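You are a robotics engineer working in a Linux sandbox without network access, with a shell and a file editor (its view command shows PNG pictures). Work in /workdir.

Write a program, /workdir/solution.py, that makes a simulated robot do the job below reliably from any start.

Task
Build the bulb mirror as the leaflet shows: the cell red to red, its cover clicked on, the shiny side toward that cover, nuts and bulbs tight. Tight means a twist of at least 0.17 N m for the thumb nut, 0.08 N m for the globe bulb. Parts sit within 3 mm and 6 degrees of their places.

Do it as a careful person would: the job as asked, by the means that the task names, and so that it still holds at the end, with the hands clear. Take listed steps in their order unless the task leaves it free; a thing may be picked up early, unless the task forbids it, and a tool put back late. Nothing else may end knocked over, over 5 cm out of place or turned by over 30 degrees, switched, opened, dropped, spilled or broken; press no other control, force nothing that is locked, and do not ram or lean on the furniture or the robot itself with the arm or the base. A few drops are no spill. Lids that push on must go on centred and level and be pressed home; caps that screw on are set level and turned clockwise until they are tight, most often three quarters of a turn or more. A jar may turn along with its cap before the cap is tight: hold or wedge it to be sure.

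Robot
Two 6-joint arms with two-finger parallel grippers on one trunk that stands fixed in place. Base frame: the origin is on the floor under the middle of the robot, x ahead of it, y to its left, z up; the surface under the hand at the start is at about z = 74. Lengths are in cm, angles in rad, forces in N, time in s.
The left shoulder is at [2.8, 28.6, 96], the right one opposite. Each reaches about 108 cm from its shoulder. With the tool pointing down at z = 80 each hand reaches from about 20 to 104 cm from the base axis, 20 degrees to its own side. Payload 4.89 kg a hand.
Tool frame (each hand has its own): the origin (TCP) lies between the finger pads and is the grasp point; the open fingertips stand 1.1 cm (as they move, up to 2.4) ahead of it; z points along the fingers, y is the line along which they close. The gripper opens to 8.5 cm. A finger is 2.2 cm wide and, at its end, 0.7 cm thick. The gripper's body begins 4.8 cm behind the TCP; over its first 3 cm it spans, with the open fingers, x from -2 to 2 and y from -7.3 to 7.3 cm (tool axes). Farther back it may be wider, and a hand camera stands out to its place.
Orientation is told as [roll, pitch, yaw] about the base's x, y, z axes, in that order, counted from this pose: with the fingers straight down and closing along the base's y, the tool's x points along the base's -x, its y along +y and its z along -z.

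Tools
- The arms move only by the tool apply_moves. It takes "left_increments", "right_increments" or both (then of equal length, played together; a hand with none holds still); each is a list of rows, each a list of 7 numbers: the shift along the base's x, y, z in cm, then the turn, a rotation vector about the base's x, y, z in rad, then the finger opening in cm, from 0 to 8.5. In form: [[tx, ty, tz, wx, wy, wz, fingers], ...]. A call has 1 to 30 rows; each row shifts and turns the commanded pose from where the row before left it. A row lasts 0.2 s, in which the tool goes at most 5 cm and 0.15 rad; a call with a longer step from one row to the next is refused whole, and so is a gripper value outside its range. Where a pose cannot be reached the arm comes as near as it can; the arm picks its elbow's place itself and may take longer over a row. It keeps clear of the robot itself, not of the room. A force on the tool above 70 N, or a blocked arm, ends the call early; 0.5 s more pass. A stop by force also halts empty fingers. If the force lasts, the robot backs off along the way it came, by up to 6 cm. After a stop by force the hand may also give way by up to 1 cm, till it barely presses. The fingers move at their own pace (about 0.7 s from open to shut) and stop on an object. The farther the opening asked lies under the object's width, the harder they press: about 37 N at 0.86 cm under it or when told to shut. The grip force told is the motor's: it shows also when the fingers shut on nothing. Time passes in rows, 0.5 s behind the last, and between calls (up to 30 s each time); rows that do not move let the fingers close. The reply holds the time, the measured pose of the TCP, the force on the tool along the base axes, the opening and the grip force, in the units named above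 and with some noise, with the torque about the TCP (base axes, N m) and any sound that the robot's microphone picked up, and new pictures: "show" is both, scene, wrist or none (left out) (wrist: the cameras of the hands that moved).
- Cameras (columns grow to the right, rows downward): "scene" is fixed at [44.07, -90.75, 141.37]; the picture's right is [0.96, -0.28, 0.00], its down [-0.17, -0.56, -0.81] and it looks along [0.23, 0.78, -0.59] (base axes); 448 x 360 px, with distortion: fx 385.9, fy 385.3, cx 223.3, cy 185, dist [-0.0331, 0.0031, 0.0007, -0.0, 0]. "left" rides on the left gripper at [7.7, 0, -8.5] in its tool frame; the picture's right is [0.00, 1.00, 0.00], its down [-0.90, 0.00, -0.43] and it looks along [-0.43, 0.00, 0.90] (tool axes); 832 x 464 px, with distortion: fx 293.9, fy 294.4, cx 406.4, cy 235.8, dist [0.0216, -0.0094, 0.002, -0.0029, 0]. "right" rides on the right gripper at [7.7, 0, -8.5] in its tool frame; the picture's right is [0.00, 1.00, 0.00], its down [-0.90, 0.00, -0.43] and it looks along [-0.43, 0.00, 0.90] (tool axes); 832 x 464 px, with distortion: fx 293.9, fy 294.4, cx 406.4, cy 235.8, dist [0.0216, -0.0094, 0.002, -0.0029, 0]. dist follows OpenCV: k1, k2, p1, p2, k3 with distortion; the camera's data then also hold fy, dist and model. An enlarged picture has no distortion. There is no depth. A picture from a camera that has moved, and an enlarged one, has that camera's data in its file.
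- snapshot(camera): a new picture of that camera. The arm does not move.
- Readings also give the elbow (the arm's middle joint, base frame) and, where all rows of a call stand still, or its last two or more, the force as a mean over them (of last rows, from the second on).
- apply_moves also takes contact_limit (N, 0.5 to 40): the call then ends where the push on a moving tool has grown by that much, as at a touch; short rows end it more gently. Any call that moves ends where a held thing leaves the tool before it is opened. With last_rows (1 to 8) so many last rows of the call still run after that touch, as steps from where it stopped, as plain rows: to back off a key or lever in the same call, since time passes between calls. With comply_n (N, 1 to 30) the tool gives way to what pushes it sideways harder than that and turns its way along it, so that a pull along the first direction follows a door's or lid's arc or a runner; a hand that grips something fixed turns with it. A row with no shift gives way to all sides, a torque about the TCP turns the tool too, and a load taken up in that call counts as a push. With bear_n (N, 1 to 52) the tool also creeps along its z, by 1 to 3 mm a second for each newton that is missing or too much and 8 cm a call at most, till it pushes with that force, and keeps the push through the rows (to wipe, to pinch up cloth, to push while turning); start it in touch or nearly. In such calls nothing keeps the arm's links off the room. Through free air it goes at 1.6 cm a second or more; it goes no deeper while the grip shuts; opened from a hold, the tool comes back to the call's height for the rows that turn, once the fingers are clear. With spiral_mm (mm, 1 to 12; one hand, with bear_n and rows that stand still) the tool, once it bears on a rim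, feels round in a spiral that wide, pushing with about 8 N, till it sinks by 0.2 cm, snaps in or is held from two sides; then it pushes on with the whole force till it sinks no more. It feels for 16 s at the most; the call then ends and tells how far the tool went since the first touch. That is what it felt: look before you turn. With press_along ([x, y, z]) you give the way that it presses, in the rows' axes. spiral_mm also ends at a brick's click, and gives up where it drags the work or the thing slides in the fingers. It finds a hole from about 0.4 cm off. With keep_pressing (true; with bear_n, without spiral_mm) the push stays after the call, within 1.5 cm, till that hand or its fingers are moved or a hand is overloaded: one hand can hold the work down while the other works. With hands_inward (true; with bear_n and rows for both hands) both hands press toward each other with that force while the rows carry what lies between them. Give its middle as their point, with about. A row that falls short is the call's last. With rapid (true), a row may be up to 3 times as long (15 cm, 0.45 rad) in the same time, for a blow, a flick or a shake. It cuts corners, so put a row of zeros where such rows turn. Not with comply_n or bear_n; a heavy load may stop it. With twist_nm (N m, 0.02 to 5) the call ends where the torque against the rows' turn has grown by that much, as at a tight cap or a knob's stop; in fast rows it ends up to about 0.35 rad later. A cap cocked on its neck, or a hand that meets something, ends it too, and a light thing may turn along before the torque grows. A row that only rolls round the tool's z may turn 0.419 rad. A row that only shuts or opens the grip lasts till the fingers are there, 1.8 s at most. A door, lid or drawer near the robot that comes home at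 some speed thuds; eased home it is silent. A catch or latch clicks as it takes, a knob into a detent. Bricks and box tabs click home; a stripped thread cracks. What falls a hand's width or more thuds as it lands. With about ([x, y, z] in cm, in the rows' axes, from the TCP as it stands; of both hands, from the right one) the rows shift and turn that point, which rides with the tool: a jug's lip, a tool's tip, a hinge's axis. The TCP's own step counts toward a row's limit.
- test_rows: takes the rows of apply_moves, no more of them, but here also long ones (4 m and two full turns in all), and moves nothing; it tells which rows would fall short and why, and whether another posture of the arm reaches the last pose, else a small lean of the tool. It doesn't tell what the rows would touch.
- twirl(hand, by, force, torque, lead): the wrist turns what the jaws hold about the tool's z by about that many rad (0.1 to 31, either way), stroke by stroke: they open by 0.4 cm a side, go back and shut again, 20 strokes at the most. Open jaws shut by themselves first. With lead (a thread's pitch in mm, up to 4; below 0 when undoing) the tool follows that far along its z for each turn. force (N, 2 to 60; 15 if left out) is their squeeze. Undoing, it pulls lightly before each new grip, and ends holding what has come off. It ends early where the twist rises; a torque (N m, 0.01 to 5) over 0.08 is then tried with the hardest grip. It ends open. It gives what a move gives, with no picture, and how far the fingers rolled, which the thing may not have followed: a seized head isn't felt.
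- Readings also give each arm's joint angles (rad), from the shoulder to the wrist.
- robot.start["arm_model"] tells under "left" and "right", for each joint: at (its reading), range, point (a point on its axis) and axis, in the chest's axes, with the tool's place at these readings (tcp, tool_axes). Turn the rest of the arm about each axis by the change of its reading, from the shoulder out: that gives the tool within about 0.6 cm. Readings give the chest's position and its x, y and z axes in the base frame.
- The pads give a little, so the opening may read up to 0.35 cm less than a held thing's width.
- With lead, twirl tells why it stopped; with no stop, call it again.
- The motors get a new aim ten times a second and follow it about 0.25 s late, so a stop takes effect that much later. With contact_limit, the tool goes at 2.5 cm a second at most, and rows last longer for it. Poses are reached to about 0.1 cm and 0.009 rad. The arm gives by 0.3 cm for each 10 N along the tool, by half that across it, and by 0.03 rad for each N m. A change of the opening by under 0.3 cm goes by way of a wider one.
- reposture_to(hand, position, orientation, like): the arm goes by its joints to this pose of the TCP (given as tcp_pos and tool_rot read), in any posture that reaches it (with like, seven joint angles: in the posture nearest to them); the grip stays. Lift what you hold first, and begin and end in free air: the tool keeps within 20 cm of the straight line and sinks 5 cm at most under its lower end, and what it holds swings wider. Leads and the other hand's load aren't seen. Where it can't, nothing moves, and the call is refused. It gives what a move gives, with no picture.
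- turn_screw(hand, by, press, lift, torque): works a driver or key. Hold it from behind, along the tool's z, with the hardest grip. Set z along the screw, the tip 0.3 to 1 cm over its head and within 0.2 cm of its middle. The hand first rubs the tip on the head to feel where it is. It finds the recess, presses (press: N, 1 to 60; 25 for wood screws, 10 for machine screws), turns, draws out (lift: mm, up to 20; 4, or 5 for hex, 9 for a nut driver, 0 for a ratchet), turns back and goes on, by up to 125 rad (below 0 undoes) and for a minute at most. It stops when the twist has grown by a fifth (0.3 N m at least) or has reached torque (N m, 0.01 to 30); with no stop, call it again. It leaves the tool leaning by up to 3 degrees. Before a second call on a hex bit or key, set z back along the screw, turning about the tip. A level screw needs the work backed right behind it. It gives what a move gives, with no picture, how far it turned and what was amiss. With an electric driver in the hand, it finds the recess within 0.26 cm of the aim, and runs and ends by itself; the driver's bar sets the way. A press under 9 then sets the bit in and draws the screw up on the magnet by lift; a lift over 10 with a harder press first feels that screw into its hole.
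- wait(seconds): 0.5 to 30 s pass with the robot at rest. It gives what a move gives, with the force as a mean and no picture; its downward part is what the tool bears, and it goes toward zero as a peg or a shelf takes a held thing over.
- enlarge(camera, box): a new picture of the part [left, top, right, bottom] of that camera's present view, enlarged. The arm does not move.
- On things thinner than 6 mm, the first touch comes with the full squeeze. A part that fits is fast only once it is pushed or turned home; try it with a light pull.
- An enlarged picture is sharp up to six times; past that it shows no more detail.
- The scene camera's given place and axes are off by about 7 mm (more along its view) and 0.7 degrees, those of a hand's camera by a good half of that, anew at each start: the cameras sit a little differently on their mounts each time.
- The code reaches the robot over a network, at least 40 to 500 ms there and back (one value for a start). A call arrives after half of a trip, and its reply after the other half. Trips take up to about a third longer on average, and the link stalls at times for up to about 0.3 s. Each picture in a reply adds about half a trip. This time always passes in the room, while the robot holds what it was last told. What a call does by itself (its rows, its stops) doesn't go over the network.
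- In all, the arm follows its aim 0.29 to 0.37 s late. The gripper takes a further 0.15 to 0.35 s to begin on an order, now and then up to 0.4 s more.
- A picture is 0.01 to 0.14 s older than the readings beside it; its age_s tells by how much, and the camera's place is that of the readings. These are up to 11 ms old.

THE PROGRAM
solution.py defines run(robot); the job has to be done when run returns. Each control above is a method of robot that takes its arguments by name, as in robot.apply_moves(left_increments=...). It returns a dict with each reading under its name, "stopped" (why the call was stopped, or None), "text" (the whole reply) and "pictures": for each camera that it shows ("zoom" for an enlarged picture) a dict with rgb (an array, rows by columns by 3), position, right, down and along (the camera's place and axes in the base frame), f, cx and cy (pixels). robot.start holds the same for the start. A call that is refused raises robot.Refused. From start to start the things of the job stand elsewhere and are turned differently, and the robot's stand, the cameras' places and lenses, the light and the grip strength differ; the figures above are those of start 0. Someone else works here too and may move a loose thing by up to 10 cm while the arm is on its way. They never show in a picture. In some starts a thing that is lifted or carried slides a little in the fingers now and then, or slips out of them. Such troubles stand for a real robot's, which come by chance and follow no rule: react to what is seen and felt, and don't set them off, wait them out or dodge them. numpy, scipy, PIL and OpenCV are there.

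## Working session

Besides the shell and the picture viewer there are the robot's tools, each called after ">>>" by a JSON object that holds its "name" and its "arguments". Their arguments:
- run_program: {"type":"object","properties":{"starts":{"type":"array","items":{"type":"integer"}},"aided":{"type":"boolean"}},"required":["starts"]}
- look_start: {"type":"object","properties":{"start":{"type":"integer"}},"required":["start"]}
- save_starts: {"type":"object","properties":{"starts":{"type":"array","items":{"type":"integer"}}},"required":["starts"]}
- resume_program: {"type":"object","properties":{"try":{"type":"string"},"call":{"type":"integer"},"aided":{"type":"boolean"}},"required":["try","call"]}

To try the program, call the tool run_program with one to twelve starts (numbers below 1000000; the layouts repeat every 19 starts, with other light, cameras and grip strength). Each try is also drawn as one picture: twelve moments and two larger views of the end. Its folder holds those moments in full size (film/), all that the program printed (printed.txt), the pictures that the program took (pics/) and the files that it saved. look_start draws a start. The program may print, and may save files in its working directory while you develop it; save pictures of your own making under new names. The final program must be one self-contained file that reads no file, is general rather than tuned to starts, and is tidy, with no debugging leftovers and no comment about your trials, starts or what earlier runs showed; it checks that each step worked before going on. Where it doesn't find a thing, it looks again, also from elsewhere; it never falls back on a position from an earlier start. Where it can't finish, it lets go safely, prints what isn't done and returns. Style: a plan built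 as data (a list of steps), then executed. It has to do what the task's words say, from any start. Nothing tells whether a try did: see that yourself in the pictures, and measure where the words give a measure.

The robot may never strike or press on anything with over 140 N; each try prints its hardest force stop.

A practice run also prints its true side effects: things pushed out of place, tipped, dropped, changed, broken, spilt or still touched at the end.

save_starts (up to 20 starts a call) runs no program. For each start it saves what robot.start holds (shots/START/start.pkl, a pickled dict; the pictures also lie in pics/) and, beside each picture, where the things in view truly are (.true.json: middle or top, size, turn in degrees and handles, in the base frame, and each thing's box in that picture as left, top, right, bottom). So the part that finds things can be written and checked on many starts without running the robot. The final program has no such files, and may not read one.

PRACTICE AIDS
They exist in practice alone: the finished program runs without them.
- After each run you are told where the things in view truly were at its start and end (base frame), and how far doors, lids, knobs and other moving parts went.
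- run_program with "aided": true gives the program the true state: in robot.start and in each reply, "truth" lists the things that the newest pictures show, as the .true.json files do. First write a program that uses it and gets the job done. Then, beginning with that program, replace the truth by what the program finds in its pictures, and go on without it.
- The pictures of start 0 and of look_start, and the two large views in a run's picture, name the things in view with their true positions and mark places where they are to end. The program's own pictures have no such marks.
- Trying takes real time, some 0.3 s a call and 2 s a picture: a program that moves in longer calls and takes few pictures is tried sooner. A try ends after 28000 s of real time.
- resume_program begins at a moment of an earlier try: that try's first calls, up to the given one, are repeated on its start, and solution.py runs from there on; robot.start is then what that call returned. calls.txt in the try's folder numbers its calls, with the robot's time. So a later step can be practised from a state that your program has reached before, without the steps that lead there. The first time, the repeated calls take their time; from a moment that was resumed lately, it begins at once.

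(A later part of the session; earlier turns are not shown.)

```bash
cd /workdir; sed -n 1,360p src/h_builder.py
```

```text
# ---------------------------------------------------------------- the work
HOVER = 17.2  # height over the table at which a part's underside clears the rods and sockets
LET_GO = 0.25  # how far over the table a part may still be when the fingers touch down
SURVEY_HEIGHT = 112.0
CLEAR_OF_TRUNK = 23.0
FOOT_SLID = np.array([0.3, 0.3, 0.02, 0.001, 0.001, 0.03])
IN_FINGERS = np.array([0.3, 0.04, 0.3, 0.004, 0.1, 0.004])
GLOBE_IN_FINGERS = np.array([0.3, 0.04, 0.3, 0.1, 0.1, 0.1])
SEATED = np.array([0.04, 0.04, 0.3, 0.01, 0.01, 0.02])
ON_THREAD = np.array([0.1, 0.1, 0.4, 0.05, 0.05, 0.05])
# Where to feel for the way in, in the foot's frame, after each look.
NUDGES = [np.vstack([NONE, radius * circle(4) @ rot(turn * EZ)]) for radius, turn in ((0.13, np.pi / 4), (0.16, 0), (0.26, np.pi / 4), (0.3, 0))]


class Builder:
    def __init__(self, robot):
        self.link, self.scene = Link(robot), Scene()
        self.hands = self.link.hands
        self.missing = {}  # how many parts of each kind are still to go in
        self.fallen = set()  # the kinds of which a part may have fallen
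        self.surveys = 0

    # ------------------------------------------------------------ getting about
    def obstacles(self, hand, with_other=True):
        solids = self.scene.obstacles([hand.load])
        return solids + Solids(hand.other.bulk(), margin=1.5) if with_other else solids

    def way(self, hand, goal):
        """A route that passes over all loose things, since these may have been moved."""
        points = np.vstack([hand_skin(8.5)[0]] + ([carry(hand.held, hand.load.kind.model.skin(1.0))] if hand.load else []))
        below = hang(np.stack([hand.aim, goal]), points).max()
        lowest = self.scene.skyline([hand.load]) + below + 2 if self.scene.built else SURVEY_HEIGHT
        return route(hand, goal, self.obstacles(hand), lowest)

    def follow(self, hand, poses):
        stopped = hand.play(poses)
        self.check_load(hand)
        if stopped:
            raise Trouble(f"the {hand.side} arm was stopped on its way")
        hand.settle(poses[-1])

    def travel(self, hand, goal):
        """Takes a hand to a pose through free air. The other hand makes way if it must."""
        poses = self.way(hand, goal)
        if poses is None and not hand.other.load:
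            self.park(hand.other)
            poses = self.way(hand, goal)
        if poses is None:
            raise NoWay(f"there is no free way for the {hand.side} hand")
        self.follow(hand, poses)

    def leave(self, hand):
        """Takes a hand out to its own side. Tells whether there was a way."""
        goal = frame((48, np.sign(hand.arm.points[0, 1]) * 42, SURVEY_HEIGHT - 4), DOWN)
        poses = self.way(hand, hand.arm.rolled(goal[None], np.clip(hand.arm.roll(hand.aim[None]), -2.5, 2.5))[0])
        if poses is not None:
            self.follow(hand, poses)
        return poses is not None

    def park(self, hand):
        if not (self.leave(hand) or self.leave(hand.other) and self.leave(hand)):
            raise Trouble(f"the {hand.side} hand has no way out")

    def make_way(self, hand, poses):
        """Sends the other hand off if it is near any of these poses of a hand."""
        other = Solids(hand.other.bulk(), margin=1.3)
        if min(hand_room(other, poses, 8.5).min(), hand.arm_room(other, poses).min()) < 2.4:
            self.park(hand.other)

    def check_load(self, hand):
        if hand.load and not hand.pinches(hand.hold.width):
            part = hand.load
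            hand.let_go(hand.hold.width + 0.3)
            self.scene.loose.remove(part)
            self.fallen.add(part.kind)
            raise Trouble(f"the {part.kind.name} is not in the fingers any more")

    @property
    def holder(self):
        return next((hand for hand in self.hands if hand.load), None)

    def nearest_hand(self, thing):
        return min(self.hands, key=lambda hand: abs(thing.pose[1, 3] - hand.arm.points[0, 1]))

    # ------------------------------------------------------------ looking
    def vantage(self, hand, points, subjects, known=(), elevations=(20, 38, 55), sweep=()):
        """Takes a hand's camera to where it has the points in view and adds most to the known views of the subjects.

        These are (things, spread) pairs. It keeps clear of the other hand at the poses of its sweep; with none, that
        hand can be sent off."""
        if hand.width < 8:
            hand.grip(8.5)
        robot, obstacles = hand.other.bulk(), self.scene.obstacles()
        for pose in sweep:
            obstacles += Solids(hand.other.bulk(pose), margin=2.0)
        for choice in (elevations, (8, 30, 46, 65)):
            poses = np.stack([viewpoints(points, choice, stretch) for stretch in (1.0, 1.35, 0.75, 1.7)], 1)
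            poses = np.vstack([poses, [[hand.aim] * 4]]).reshape(-1, 4, 4)
            room = np.minimum(hand_room(obstacles, poses, 8.5), hand.arm_room(obstacles, poses))
            free = ((room > 2.0) & (poses[:, 0, 3] > CLEAR_OF_TRUNK)).reshape(-1, 4)
            poses = poses[(4 * np.arange(len(free)) + free.argmax(1))[free.any(1)]]
            if len(poses) < (4 if choice is elevations else 1):
                continue
            views, rolls = [hand.view_from(pose, robot=robot) for pose in poses], hand.arm.roll(np.vstack([poses, hand.aim[None]]))
            framed = np.array([view.frames(view.project(points)).mean() > 0.6 for view in views], bool)
            merit = -0.02 * norm(poses[:, :3, 3] - hand.aim[:3, 3]) - 0.3 * np.abs(rolls[:-1] - rolls[-1])
            merit -= [3 * sum(norm(view.eye - old.eye) < 4 for old in known) for view in views]
            for things, spread in subjects:
                others = self.scene.solids(things)
                before = np.eye(6) + sum(knowledge(view, things, others, spread) for view in known)
                merit += [np.linalg.slogdet(before + knowledge(view, things, others, spread))[1] for view in views]
            for pose in poses[framed][np.argsort(-merit[framed])[:6]]:
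                if sum(gap(pose, hand.aim)) < 0.01:
                    return
                if not len(sweep) or self.way(hand, pose) is not None:
                    return self.travel(hand, pose)
        raise Trouble(f"the {hand.side} camera has no place to look from")

    def overview(self):
        """Pictures of the whole table from above, from other places each time."""
        left, right = self.hands
        shift, heading = ((0, 0), (5, 35), (-5, -35), (3, 70), (0, -70))[self.surveys % 5]
        self.surveys += 1
        views = []
        for hand, x, y in ((left, 46, 44), (right, 46, -10), (left, 72, 44), (right, 72, -10),
                           (right, 72, -44), (left, 72, 10), (right, 46, -44), (left, 46, 10)):
            if hand.load:
                continue
            if hand.width < 8:
                hand.grip(8.5)
            axes = (turned(EZ, heading * np.sign(y)) @ turned(EY, 5))[:3, :3] @ DOWN
            try:
                self.travel(hand, frame((x + shift, y, SURVEY_HEIGHT), axes))
                views.append(hand.glance())
            except Trouble as trouble:
                print(f"One view is left out: {trouble}.")
        return views

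    def first_look(self):
        """Finds the table, the furniture, the foot and the parts, and calibrates both cameras on the foot."""
        scene = self.scene = Scene()
        views = self.overview()
        for hand in self.hands:
            own = [view for view in views if view.camera is hand.camera]
            if not own:
                raise Trouble(f"there is no picture from the {hand.side} camera")
            hand.camera.correction = np.eye(4)
            hand.camera.balance(own)
        scene.find_table(views)
        atlas = scene.chart(views)
        scene.find_furniture(atlas)
        if not scene.find_foot(atlas):
            raise Trouble("the foot is not to be seen")
        calibrate(scene.foot, views, scene.solids(scene.built), (1, 0.7, 0.5, 0.3, 0.2))
        self.find_parts(scene.chart(views))
        close = [view for hand in self.hands for view in self.views_around_foot(hand)]
        others = scene.solids(scene.built)
        calibrate(scene.foot, close, others, (0.7, 0.5, 0.3, 0.2, 0.12, 0.08, 0.08))
        for view in close:
            matched, shown = edge_tally([scene.foot], [view], others)
            if matched < 0.55 * shown:
                raise Trouble("the pictures of the foot do not agree with each other")
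        for thing in scene.furniture + scene.loose:
            self.refine(thing, views, LOOSE * 0.5 if thing.kind.holds else ON_TABLE, 0.5)

    def views_around_foot(self, hand):
        """Close pictures of the foot, with the wrist rolled and leaning in ways that show how the camera sits."""
        points, views = self.scene.foot.skin(), []
        wanted = [(20, -2.3), (48, -1.0), (20, 0.0), (48, 1.0), (20, 2.3)]
        for elevation, roll in wanted[::1 if hand.arm.roll(hand.aim[None])[0] < 0 else -1]:
            poses, obstacles = viewpoints(points, [elevation, 0.75 * elevation]), self.scene.obstacles()
            free = np.minimum(hand_room(obstacles, poses, 8.5), hand.arm_room(obstacles, poses)) > 2.3
            misfit = np.abs(hand.arm.roll(poses) - roll) + 0.5 * (np.arange(len(poses)) >= len(poses) / 2) + 99 * ~free
            self.travel(hand, poses[misfit.argmin()])
            views += hand.look(points)
        return views

    def find_parts(self, atlas):
        """Finds anew all the parts that are neither built in nor in a hand."""
        scene = self.scene
        scene.loose = [hand.load for hand in self.hands if hand.load]
        for anyhow, kind in product((False, True), (COVER, PANEL, POST, BAR, CELL, BULB, NUT)):
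            count = self.missing.get(kind, 0) - sum(part.kind is kind for part in scene.loose)
            if count > 0:
                scene.find_parts(kind, atlas, count, anyhow)
        for view in atlas.views:
            view.forget()

    def survey(self):
        atlas = self.scene.chart(self.overview())
        self.scene.find_furniture(atlas)
        if not self.scene.find_foot(atlas):
            raise Trouble("the foot is not to be seen")
        self.find_parts(atlas)

    def follow_foot(self, views):
        """Measures the foot anew by all that is built on it, as it slides easily. Tells whether it is about where it was."""
        scene = self.scene
        result = fit(scene.built, views, scene.solids(scene.built), scene.foot.pose, FOOT_SLID, 0.3, 5)
        if result.edges < 0.6:
            return False
        level = result.change @ scene.foot.pose
        level = frame((*level[:2, 3], TABLE), rot(np.arctan2(level[1, 0], level[0, 0]) * EZ))
        change = level @ inverse(scene.foot.pose)
        for thing in scene.built:
            thing.pose = change @ thing.pose
        return True

    def check_foot(self, views):
        """Follows the foot; if it has been moved, looks for it again, and gives up the present move."""
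        if not self.follow_foot(views):
            for hand in self.hands:
                self.park(hand)
            self.survey()
            raise Trouble("the foot was not where it had been")

    def refine(self, thing, views, spread=LOOSE * 0.5, reach=0.3):
        result = max((fit([thing], views, self.scene.solids([thing]), frame(thing.middle), spread, *effort)
                      for effort in ((reach, 3), (0.12, 1))), key=lambda found: found.score)
        if result.good:
            thing.pose = result.change @ thing.pose
        return result.good

    def inspect(self, part):
        """Looks closely at a loose part, from further sides till it is clear how it lies. Tells whether it is still there."""
        hand, kind, others = self.nearest_hand(part), part.kind, self.scene.solids([part])
        fallen, views = bool(kind in (COVER, NUT, BULB) and (kind in self.fallen or part.pose[2, 2] < 0.9)), []
        for look, (reach, clear) in enumerate(((0.4, 0.8), (0.6, 0.74), (0.5, 0.5))):
            self.vantage(hand, part.skin(), [([part], LOOSE)], views or part.views[-1:], (38, 55))
            views += hand.look(part.skin())
            result, pose = best_reading(kind, part.pose, views, others, LOOSE * 0.5, reach, 6, fallen or look == 2 or kind is NUT)
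            if result.colour < 0.2 or result.edges > clear and look >= fallen:
                break
        if not result.good:
            return False
        stayed = norm(Thing(kind, pose).middle - part.middle) < 0.5
        part.pose = pose
        self.refine(part, part.views * int(stayed) + views)
        part.views = views
        return True

    def choose_part(self, step):
        """The loose part for a step, closely seen where it lies now."""
        seat = self.seats(step)[0][:3, 3]
        for attempt in range(5):
            parts = {part: norm(part.pose[:3, 3] - seat) for part in self.scene.loose if part.kind is step.kind}
            if len(parts) >= self.missing[step.kind] or parts and attempt > 1:
                part = min(parts, key=lambda part: (parts[part] > 4, part.awkward, parts[part]))
                if part.awkward < 2 and self.inspect(part):
                    return part
                print(f"The {step.kind.name} is looked for anew.")
            self.survey()
        raise Trouble(f"no loose {step.kind.name} is to be seen")

    # ------------------------------------------------------------ picking
    def take_hold(self, part, grasp):
        """Closes a hand on a part, after a last look at it from just above."""
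        hand, above = grasp.hand, backed_off(grasp.tool, [6.0])[0]
        self.scene.tried.append((hand, part.pose @ grasp.tool))
        part.awkward += 1
        self.make_way(hand, part.pose @ np.stack([above, grasp.tool]))
        hand.opening = grasp.opening
        self.travel(hand, part.pose @ above)
        views, before, earlier, part.views = hand.look(part.skin()), part.pose, part.views, []
        seen = self.refine(part, earlier + views)
        matched, shown = edge_tally([part], views, self.scene.solids([part]))
        if not seen or offset(part.kind, part.pose, before)[0] > 0.5 or matched < 0.4 * shown:
            raise Trouble(f"the {part.kind.name} is not where it was")
        tool = part.pose @ grasp.tool
        hand.slide(backed_off(tool, [4.5])[0])
        if hand.slide(tool, 0.5, contact_limit=6) and gap(hand.pose, tool)[0] > 0.25:
            hand.slide(backed_off(hand.aim, [5.0])[0])
            raise Trouble(f"the fingers met something on the way to the {part.kind.name}")
        hand.pinch(grasp.hold.width, part.kind.force)
        if not hand.pinches(grasp.hold.width):
            hand.grip(grasp.opening)
            hand.slide(backed_off(hand.aim, [6.0])[0])
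            raise Trouble(f"the fingers did not close on the {part.kind.name} as they should")
        hand.load, hand.hold, hand.source, part.awkward = part, grasp.hold, part.pose, 0
        hand.held = shifted(inverse(grasp.tool), carry(inverse(hand.pose), tool[:3, 3]) * [1, 0, 1])

    def lift(self, hand):
        """Lifts a part straight up, out of what it lies in or sits on."""
        part = hand.load
        others, skin = self.scene.solids([part]), part.skin()
        rise = next((rise for rise in np.arange(3, 18, 1.5) if others.distance(skin + rise * EZ).min() > 1.0), 18)
        stuck = hand.slide(shifted(hand.aim, 1.5 * EZ), 0.4, contact_limit=15)
        self.check_load(hand)
        if stuck:
            self.release(hand)
            raise Trouble(f"the {part.kind.name} is stuck")
        hand.slide(shifted(hand.aim, (rise - 1.5) * EZ), 1.5)
        self.check_load(hand)

    def release(self, hand):
        hand.let_go(hand.hold.width + 0.8)
        hand.slide(backed_off(hand.aim, [1.5])[0], 0.5)
        hand.slide(backed_off(hand.aim, [4.5])[0])

    def seats(self, step):
        """Where a part may be let go: in its seat, or at the start of its thread."""
        pose = shifted(self.scene.foot.pose @ step.seat, step.kind.thread.start * EZ if step.kind.thread else 0)
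        return [pose @ turn for turn in step.kind.alike]

    def rise_over(self, step):
        return TABLE + HOVER - Thing(step.kind, self.seats(step)[0]).skin()[:, 2].min()

    def grasp_for_seat(self, step, part, source):
        return plan_grasp(self.scene, self.hands, part, source, self.seats(step), self.rise_over(step) + 1.5)

    def detour(self, step, part):
        """The best grasp that takes a part to a bare spot from which it can go on, or at least sets it more upright."""
        grasps = []
        for rank, targets in enumerate(self.table_places(part)):
            for _ in range(4):
                grasp = targets and plan_grasp(self.scene, self.hands, part, part.pose, targets, 3.0)
                if not grasp:
                    break
                onward = self.grasp_for_seat(step, part, shifted(grasp.target, -LET_GO * EZ))
                grasp.cost += onward.cost + 1 if onward else 20 + rank
                grasps += [grasp] * bool(onward or grasp.target[2, 2] > part.pose[2, 2] + 0.5)
                targets = [target for target in targets if not onward and offset(part.kind, target, grasp.target)[1] > 0.5]
            if any(grasp.cost < 2.5 for grasp in grasps):
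                break
        return min(grasps, key=lambda grasp: grasp.cost, default=None)

    def fetch(self, step, part):
        """Picks a part up in a way that suits its seat. Tells whether it could; if not, it moves it to a better place."""
        grasp = direct = self.grasp_for_seat(step, part, part.pose)
        if not direct or direct.cost > 2.5:
            grasp = min(filter(None, (direct, self.detour(step, part))), key=lambda grasp: grasp.cost, default=None)
        if not grasp:
            part.awkward += 1
            raise Trouble(f"the fingers cannot get at the {part.kind.name}")
        self.take_hold(part, grasp)
        self.lift(grasp.hand)
        if grasp is not direct:
            print(f"The {step.kind.name} cannot go in as it lies; it is set down elsewhere first.")
            self.set_down(grasp.hand, [grasp.target])
        return grasp is direct

    # ------------------------------------------------------------ putting
    def table_places(self, part):
        """For each way in which a part can lie, and each bare spot, its poses there."""
        spots = self.scene.free_spots(part, [hand.arm.points[0] for hand in self.hands])
        for rest, spot in product(part.kind.rests, spots):
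            spins = part.kind.alike if abs(rest[2, 2]) < 0.99 or part.kind.alike is not ANY_SPIN else [UPRIGHT]
            yield [frame(spot) @ turn @ lying(part.kind, rest, TABLE + LET_GO) @ spin for turn in ANY_SPIN for spin in spins]

    def best_target(self, hand, targets, rise):
        """Which of the targets suits the way in which the hand holds its part."""
        tools = np.array(targets) @ inverse(hand.held)
        room = placing_room(hand, self.obstacles(hand, False), tools, hand.hold.width, rise)
        turn = np.abs(hand.arm.roll(tools) - hand.arm.roll(hand.aim[None]))
        cost = np.where((room > -0.1) & (lean(tools) < 1.05), lean(tools) + 0.1 * turn + np.maximum(0, 1.5 - room), np.inf)
        return int(cost.argmin()) if np.isfinite(cost).any() else None

    def find_load(self, hand, views):
        """Fits a held part to the views: where it was taken, or else slid down between the fingers."""
        part, others, best = hand.load, self.scene.solids([hand.load]), Fit(UPRIGHT)
```

```bash
cd /workdir; sed -n 361,700p src/h_builder.py
```

```text
        spread = GLOBE_IN_FINGERS if part.kind is BULB else IN_FINGERS
        for slip, reach, tries in [(0, 0.14, 1)] + [(slip, 0.4, 5) for slip in (0, 0.6, 1.2, 1.8, 2.4)]:
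            slid = frame(-slip * EZ)
            pivot = slid @ frame(carry(part.pose, hand.hold.point), hand.pose[:3, :3])
            result = fit(moved([part], slid), views, others, pivot, spread, reach, tries)
            if result.edges > best.edges + 0.02:
                best, best.change = result, result.change @ slid
            if best.edges > (0.8 if tries > 1 else 0.88):
                break
        return best

    def measure_load(self, hand, depth, step=None):
        """Measures with both cameras how a part sits in the fingers, and where its seat is, depth cm under it."""
        part, watcher, scene, known = hand.load, hand.other, self.scene, []
        subjects = [([part], LOOSE)] + [(scene.built, FOOT_SLID)] * bool(step)
        for least in (0.75, 0.7, 0.6, 0.6):
            points, before = np.vstack([part.skin(), scene.around(step)]) if step else part.skin(), part.middle
            views = hand.look(part.skin())
            self.vantage(watcher, points, subjects, views + known, sweep=shifted(hand.aim, np.linspace(0, -depth, 3)[:, None] * EZ))
            views += watcher.look(part.skin())
            hand.rest(1)
            self.check_load(hand)
            result = self.find_load(hand, views)
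            if result.edges > 0.55:
                part.pose = result.change @ part.pose
                hand.held = inverse(hand.pose) @ part.pose
            if result.edges < least:
                known += views
            elif norm(part.middle - before) < 0.5:
                if step:
                    self.check_foot(watcher.look(scene.around(step)) + hand.look(scene.around(step)))
                return
        raise Trouble(f"it is not clear how the {part.kind.name} sits in the fingers")

    def align(self, hand, target):
        """Brings a held part as exactly to a pose as the arm allows: turned once, then only shifted."""
        for attempt in range(3):
            turn = target[:3, :3] @ hand.load.pose[:3, :3].T
            turn = turn if attempt == 0 and norm(rotvec(turn)) > 0.006 else np.eye(3)
            place = target[:3, 3] - turn @ hand.pose[:3, :3] @ hand.held[:3, 3]
            if attempt and norm(place[:2] - hand.aim[:2, 3]) < 0.05 and abs(place[2] - hand.aim[2, 3]) < 0.15:
                return
            hand.slide(frame(place, turn @ hand.aim[:3, :3]), 1.0)
            self.check_load(hand)

    def lower(self, hand, depth, force, step=0.2):
        """Lowers a hand till it is stopped, by depth cm at most. Tells how far the part went."""
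        before = hand.pose[2, 3]
        hand.slide(shifted(hand.aim, -depth * EZ), step, contact_limit=force)
        self.check_load(hand)
        return before - hand.pose[2, 3]

    def carry_over(self, hand, targets, rise):
        """Carries a held part to 2 cm more than rise above the target that suits its hold. Tells which; None if it cannot."""
        choice = self.best_target(hand, targets, rise)
        if choice is None:
            return None
        self.make_way(hand, shifted(targets[choice], np.outer((0, rise), EZ)) @ inverse(hand.held))
        try:
            self.travel(hand, shifted(targets[choice], (rise + 2) * EZ) @ inverse(hand.held))
        except NoWay:
            return None
        return choice

    def set_down(self, hand, wanted=()):
        """Stands a held part on the table: at a wanted pose, on any bare spot, or else where it came from."""
        part = hand.load
        for targets in filter(None, (wanted, *self.table_places(part), [hand.source])):
            choice = self.carry_over(hand, targets, 2.0)
            if choice is not None:
                try:
                    self.measure_load(hand, 4)
                    self.align(hand, shifted(targets[choice], 3.0 * EZ))
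                except Trouble:
                    if not hand.load:
                        raise
                self.lower(hand, 1.8, 4, 0.5)
                self.lower(hand, 2.5, 2.5, 0.12)
                return self.release(hand)
        raise Trouble(f"the {part.kind.name} cannot be set down as it is held")

    def insert(self, hand, step):
        """Carries a part over its seat, measures it there, and lowers it in by feel."""
        part, kind, rise = hand.load, step.kind, self.rise_over(step)
        choice = self.carry_over(hand, self.seats(step), rise)
        if choice is None:
            self.set_down(hand)
            raise Trouble(f"the {kind.name} could not go in as it was held")

        def above(height):
            return shifted(self.seats(step)[choice], height * EZ)

        for attempt, nudges in enumerate(NUDGES):
            for _ in range(3):
                self.measure_load(hand, rise + 2, step)
                distance, angle = gap(part.pose, above(rise + 1.5))
                if distance < 1.5 and angle < 0.1:
                    break
                self.travel(hand, above(rise + 2) @ inverse(hand.held))
            if attempt:
                self.leave(hand.other)
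            self.link.sounds = ""
            self.align(hand, above(rise + 0.4))
            if self.feel_in(hand, above(0), nudges @ self.scene.foot.pose[:3, :3].T) and self.press_home(hand, above(0)):
                return self.release(hand)
            short = part.pose[2, 3] - above(0)[2, 3]
            print(f"The {kind.name} stopped {short:.1f} cm short of its seat.")
            hand.slide(shifted(hand.aim, (rise + 2 - short) * EZ), 0.8)
            self.check_load(hand)
        self.set_down(hand)
        raise Trouble(f"the {kind.name} does not go in")

    def feel_in(self, hand, seat, nudges):
        """Lowers a part to its mate and taps about there, till it sinks in. Tells whether it did."""
        part = hand.load
        mouth, depth = shifted(seat, part.kind.entry * EZ), min(0.6, part.kind.entry)
        free = part.pose[2, 3] - mouth[2, 3] - 0.8
        if free > 1 and self.lower(hand, free, 5, 0.5) < free - 0.5:
            return False
        for nudge in nudges:
            self.align(hand, shifted(mouth, nudge + 0.4 * EZ))
            self.lower(hand, 0.4 + depth, 5, 0.15)
            if part.pose[2, 3] < mouth[2, 3] - 0.55 * depth:
                return True
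            hand.slide(shifted(hand.aim, 0.35 * EZ), 0.4)
        return False

    def press_home(self, hand, seat):
        """Lowers a part the rest of its way, and past its catch. Tells whether it got there."""
        part = hand.load
        for force in (5, 8, 12, 12):
            left = part.pose[2, 3] - seat[2, 3]
            if left < 1.2 or self.lower(hand, left - 0.6, force, 0.5) > left - 0.9:
                self.lower(hand, part.pose[2, 3] - seat[2, 3] + 0.5, force, 0.12)
            left, astray = part.pose[2, 3] - seat[2, 3], (seat - part.pose)[:3, 3] * [1, 1, 0]
            if norm(astray) > part.kind.play and force < 10:
                hand.slide(shifted(hand.aim, 0.2 * EZ + astray), 0.2)
                continue
            if part.kind.clicks:
                if left < 0.3 and (self.link.sounds or force > 10 and left < 0.15):
                    return True
            elif left < 0.2 or left < 0.35 and force > 5:
                return True
            sideways = hand.read("force") * [1, 1, 0]
            hand.slide(shifted(hand.aim, 0.2 * EZ + 0.1 * unit(sideways) * (norm(sideways) > 2)), 0.2)
        return False

    def push_down(self, step, part):
        """Straightens a part that is nearly in its seat and presses it down, unless its thread has already taken it."""
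        seat = min(self.seats(step), key=lambda seat: gap(part.pose, seat)[1])
        height = part.pose[2, 3] - seat[2, 3]
        if step.kind.thread and height < -0.2:
            return self.nearest_hand(part)
        grasp = plan_grasp(self.scene, self.hands, part, part.pose, self.seats(step), 0.5)
        if not grasp:
            raise Trouble(f"the fingers cannot get at the {part.kind.name}")
        self.take_hold(part, grasp)
        grasp.hand.slide(shifted(seat, height * EZ) @ grasp.tool, 0.2)
        self.lower(grasp.hand, height + 0.6, 5 if step.kind.thread else 12, 0.1)
        self.release(grasp.hand)
        return grasp.hand

    def misfit(self, step, part):
        """How far a part is from its seat, or from anywhere along its thread: in cm and rad."""
        seat, thread = self.scene.foot.pose @ step.seat, step.kind.thread
        height = np.clip(part.pose[2, 3] - seat[2, 3], 0, thread.start) if thread else 0
        return offset(step.kind, part.pose, shifted(seat, height * EZ))

    def measure_seated(self, hand, step, part):
        """Measures a part at its seat with both cameras."""
        scene, views = self.scene, []
        points, spread = np.vstack([part.skin(), scene.around(step)]), ON_THREAD if step.kind.thread else SEATED
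        seat = min(self.seats(step), key=lambda seat: gap(part.pose, seat)[1])
        on_foot = inverse(scene.foot.pose) @ frame((*seat[:2, 3], part.pose[2, 3]), seat[:3, :3])
        for watcher in (hand, hand.other, hand.other):
            part.pose = scene.foot.pose @ on_foot
            if views:
                self.vantage(watcher, points, [([part], spread), (scene.built, FOOT_SLID)], views, sweep=[watcher.other.aim])
            views += watcher.look(points)
            if watcher is not hand and self.follow_foot(views):
                part.pose = scene.foot.pose @ on_foot
                result = fit([part], views, scene.solids([part]), frame(part.middle), spread, 0.3, 6)
                if result.good or result.edges > 0.85:
                    part.pose, part.views = result.change @ part.pose, views
                    return
        self.fallen.add(part.kind)
        raise Trouble(f"the {part.kind.name} is not to be seen in its seat")

    def put_in(self, step):
        """Brings a part to its seat, or onto its thread, and sees that it is there. Returns the hand and the part."""
        kind = step.kind
        for _ in range(5):
            hand, slack = self.holder, 1.5 if kind.thread else 1
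            part = hand.load if hand else self.choose_part(step)
            distance, angle = self.misfit(step, part)
            if not hand and distance < 1.0 and angle < 0.35:
                hand, slack = self.push_down(step, part), slack + 0.2
            elif hand or self.fetch(step, part):
                hand = self.holder
                self.insert(hand, step)
            else:
                continue
            self.measure_seated(hand, step, part)
            distance, angle = self.misfit(step, part)
            if distance < 0.25 * slack and angle < 0.08 * slack:
                return hand, part
            print(f"The {kind.name} is {distance:.2f} cm and {np.degrees(angle):.0f} degrees off its seat.")
        raise Trouble(f"the {kind.name} does not stay in its seat")

    # ------------------------------------------------------------ screwing
    def screw_poses(self, hand, part, rolls):
        """The tool's poses, from straight above, on a part that stands on its thread."""
        hold = part.kind.holds[0]
        point = part.pose[:3, 3] + (hold.point[2] + tip_reach(hold.width) - hold.depths[0]) * EZ
        return hand.arm.rolled(np.stack([frame(point, DOWN)] * len(rolls)), np.array(rolls))

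    def roll(self, hand, angle, rate, pitch=0.0, **options):
        """Rolls the wrist clockwise, following a thread. Tells how far it got and whether it was stopped."""
        before, count = hand.arm.roll(hand.pose[None])[0], int(abs(angle) / rate) + 1
        angles = np.r_[np.arange(1, count + 1) / count, 1][:, None] * angle * EZ
        stopped = hand.play(hand.aim @ frame(angles * pitch / (2 * np.pi), rot(angles)), **options)
        return hand.arm.roll(hand.pose[None])[0] - before, stopped

    def regrip(self, hand, step, part, force):
        """Opens the fingers, rolls back, looks where the foot is now, and closes them on the part again."""
        scene, width = self.scene, step.kind.holds[0].width
        hand.grip(width + 0.8)
        self.roll(hand, -ROLL_LIMIT - hand.arm.roll(hand.aim[None])[0], 0.41)
        self.check_foot(hand.look(scene.around(step)))
        part.pose = frame((*carry(scene.foot.pose, step.seat[:3, 3])[:2], part.pose[2, 3]))
        goal = self.screw_poses(hand, part, [-ROLL_LIMIT])[0]
        if hand.slide(goal, 0.5, contact_limit=5) and gap(hand.pose, goal)[0] > 0.3:
            raise Trouble(f"the fingers met something beside the {step.kind.name}")
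        if gap(hand.aim, goal)[0] > 0.05:
            hand.slide(goal)
        hand.pinch(width, force)
        if abs(hand.width - width) > 0.6:
            raise Trouble(f"the fingers did not close on the {step.kind.name} as they should")

    def screw(self, hand, step, part):
        """Turns a part down its thread and tightens it, then sees that it is in its seat."""
        width, obstacles = step.kind.holds[0].width, self.scene.obstacles()
        rolls = np.linspace(-ROLL_LIMIT, ROLL_LIMIT, 12)
        hand = max((hand, hand.other), key=lambda hand: min(1, hand.arm_room(obstacles, self.screw_poses(hand, part, rolls)).min()))
        spin = self.screw_poses(hand, part, rolls)
        self.make_way(hand, np.vstack([spin, shifted(spin, 5 * EZ)]))
        hand.opening = width + 0.8
        self.travel(hand, shifted(spin[0], 4 * EZ))
        try:
            self.run_down(hand, step, part)
            self.tighten(hand, step, part)
        finally:
            if hand.pose[2, 3] < spin[0, 2, 3] + 2:
                hand.grip(width + 0.8)
                hand.slide(backed_off(hand.aim, [5.0])[0], 1.0)
        self.measure_seated(hand, step, part)
        distance, _ = offset(step.kind, part.pose, self.scene.foot.pose @ step.seat)
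        if distance > 0.25:
            raise Trouble(f"the {step.kind.name} is {distance:.2f} cm off its seat")

    def run_down(self, hand, step, part):
        """Turns a part stroke by stroke, with a light grip, till its twist begins to rise."""
        thread, seat = step.kind.thread, TABLE + step.seat[2, 3]
        for _ in range(int(thread.start / thread.pitch) + 5):
            self.regrip(hand, step, part, 8)
            near = part.pose[2, 3] < seat + thread.pitch + 0.1
            angle, stopped = self.roll(hand, 2 * ROLL_LIMIT, 0.2 if near else 0.41, thread.pitch, twist_nm=0.055)
            part.pose[2, 3] = max(seat, part.pose[2, 3] - angle * thread.pitch / (2 * np.pi))
            if stopped and (part.pose[2, 3] < seat + thread.pitch + 0.15 or angle < 1):
                return

    def tighten(self, hand, step, part):
        """Turns in small steps till the twist is ample; or safely enough, if the grip gives way before."""
        for margin in (1.3, 1.15, 1.15, 1.15):
            self.regrip(hand, step, part, step.kind.force)
            wanted, angle, twists = margin * step.kind.thread.tight + 0.01, 0, [0.0] * 3
            while angle < 3:
                turn = 0.1 if twists[-1] < wanted - 0.14 else 0.05
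                angle += turn
                hand.play([hand.aim @ frame(axes=rot(turn * EZ))])
                twists.append(hand.read("moment")[2])
                if np.mean(twists[-4:]) > wanted:
                    return
        raise Trouble(f"the {step.kind.name} does not get tight")

    # ------------------------------------------------------------ the whole job
    def persist(self, name, action, tries=8):
        for _ in range(tries):
            try:
                return action()
            except Trouble as trouble:
                print(f"At {name}: {trouble}.")
        raise Trouble(f"{name} did not succeed")

    def prepare(self, plan):
        for step in plan:
            self.missing[step.kind] = self.missing.get(step.kind, 0) + 1
        self.persist("the first look", self.first_look)

    def mount(self, step):
        hand, part = self.put_in(step)
        if step.kind.thread:
            self.screw(hand, step, part)
        part.pose, part.views = self.scene.foot.pose @ step.seat, []
        self.scene.loose.remove(part)
        self.scene.built.append(part)
        self.missing[step.kind] -= 1

    def perform(self, step):
        self.persist(step.name, lambda: self.mount(step))

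    def withdraw(self):
        """Sets down what is still held, and takes both hands clear of the work."""
        for hand in sorted(self.hands, key=lambda hand: not hand.load):
            for _ in range(3):
                try:
                    if hand.load:
                        self.set_down(hand)
                    self.park(hand)
                    break
                except Trouble as trouble:
                    print(f"At clearing the {hand.side} hand: {trouble}.")


def run(robot):
    builder, pending = Builder(robot), list(PLAN)
    try:
        builder.prepare(PLAN)
        for step in PLAN:
            builder.perform(step)
            pending.remove(step)
            print(f"Done: {step.name}.")
    except Trouble as trouble:
        print(f"Stopped: {trouble}. Not done: {'; '.join(step.name for step in pending)}.")
    builder.withdraw()
```

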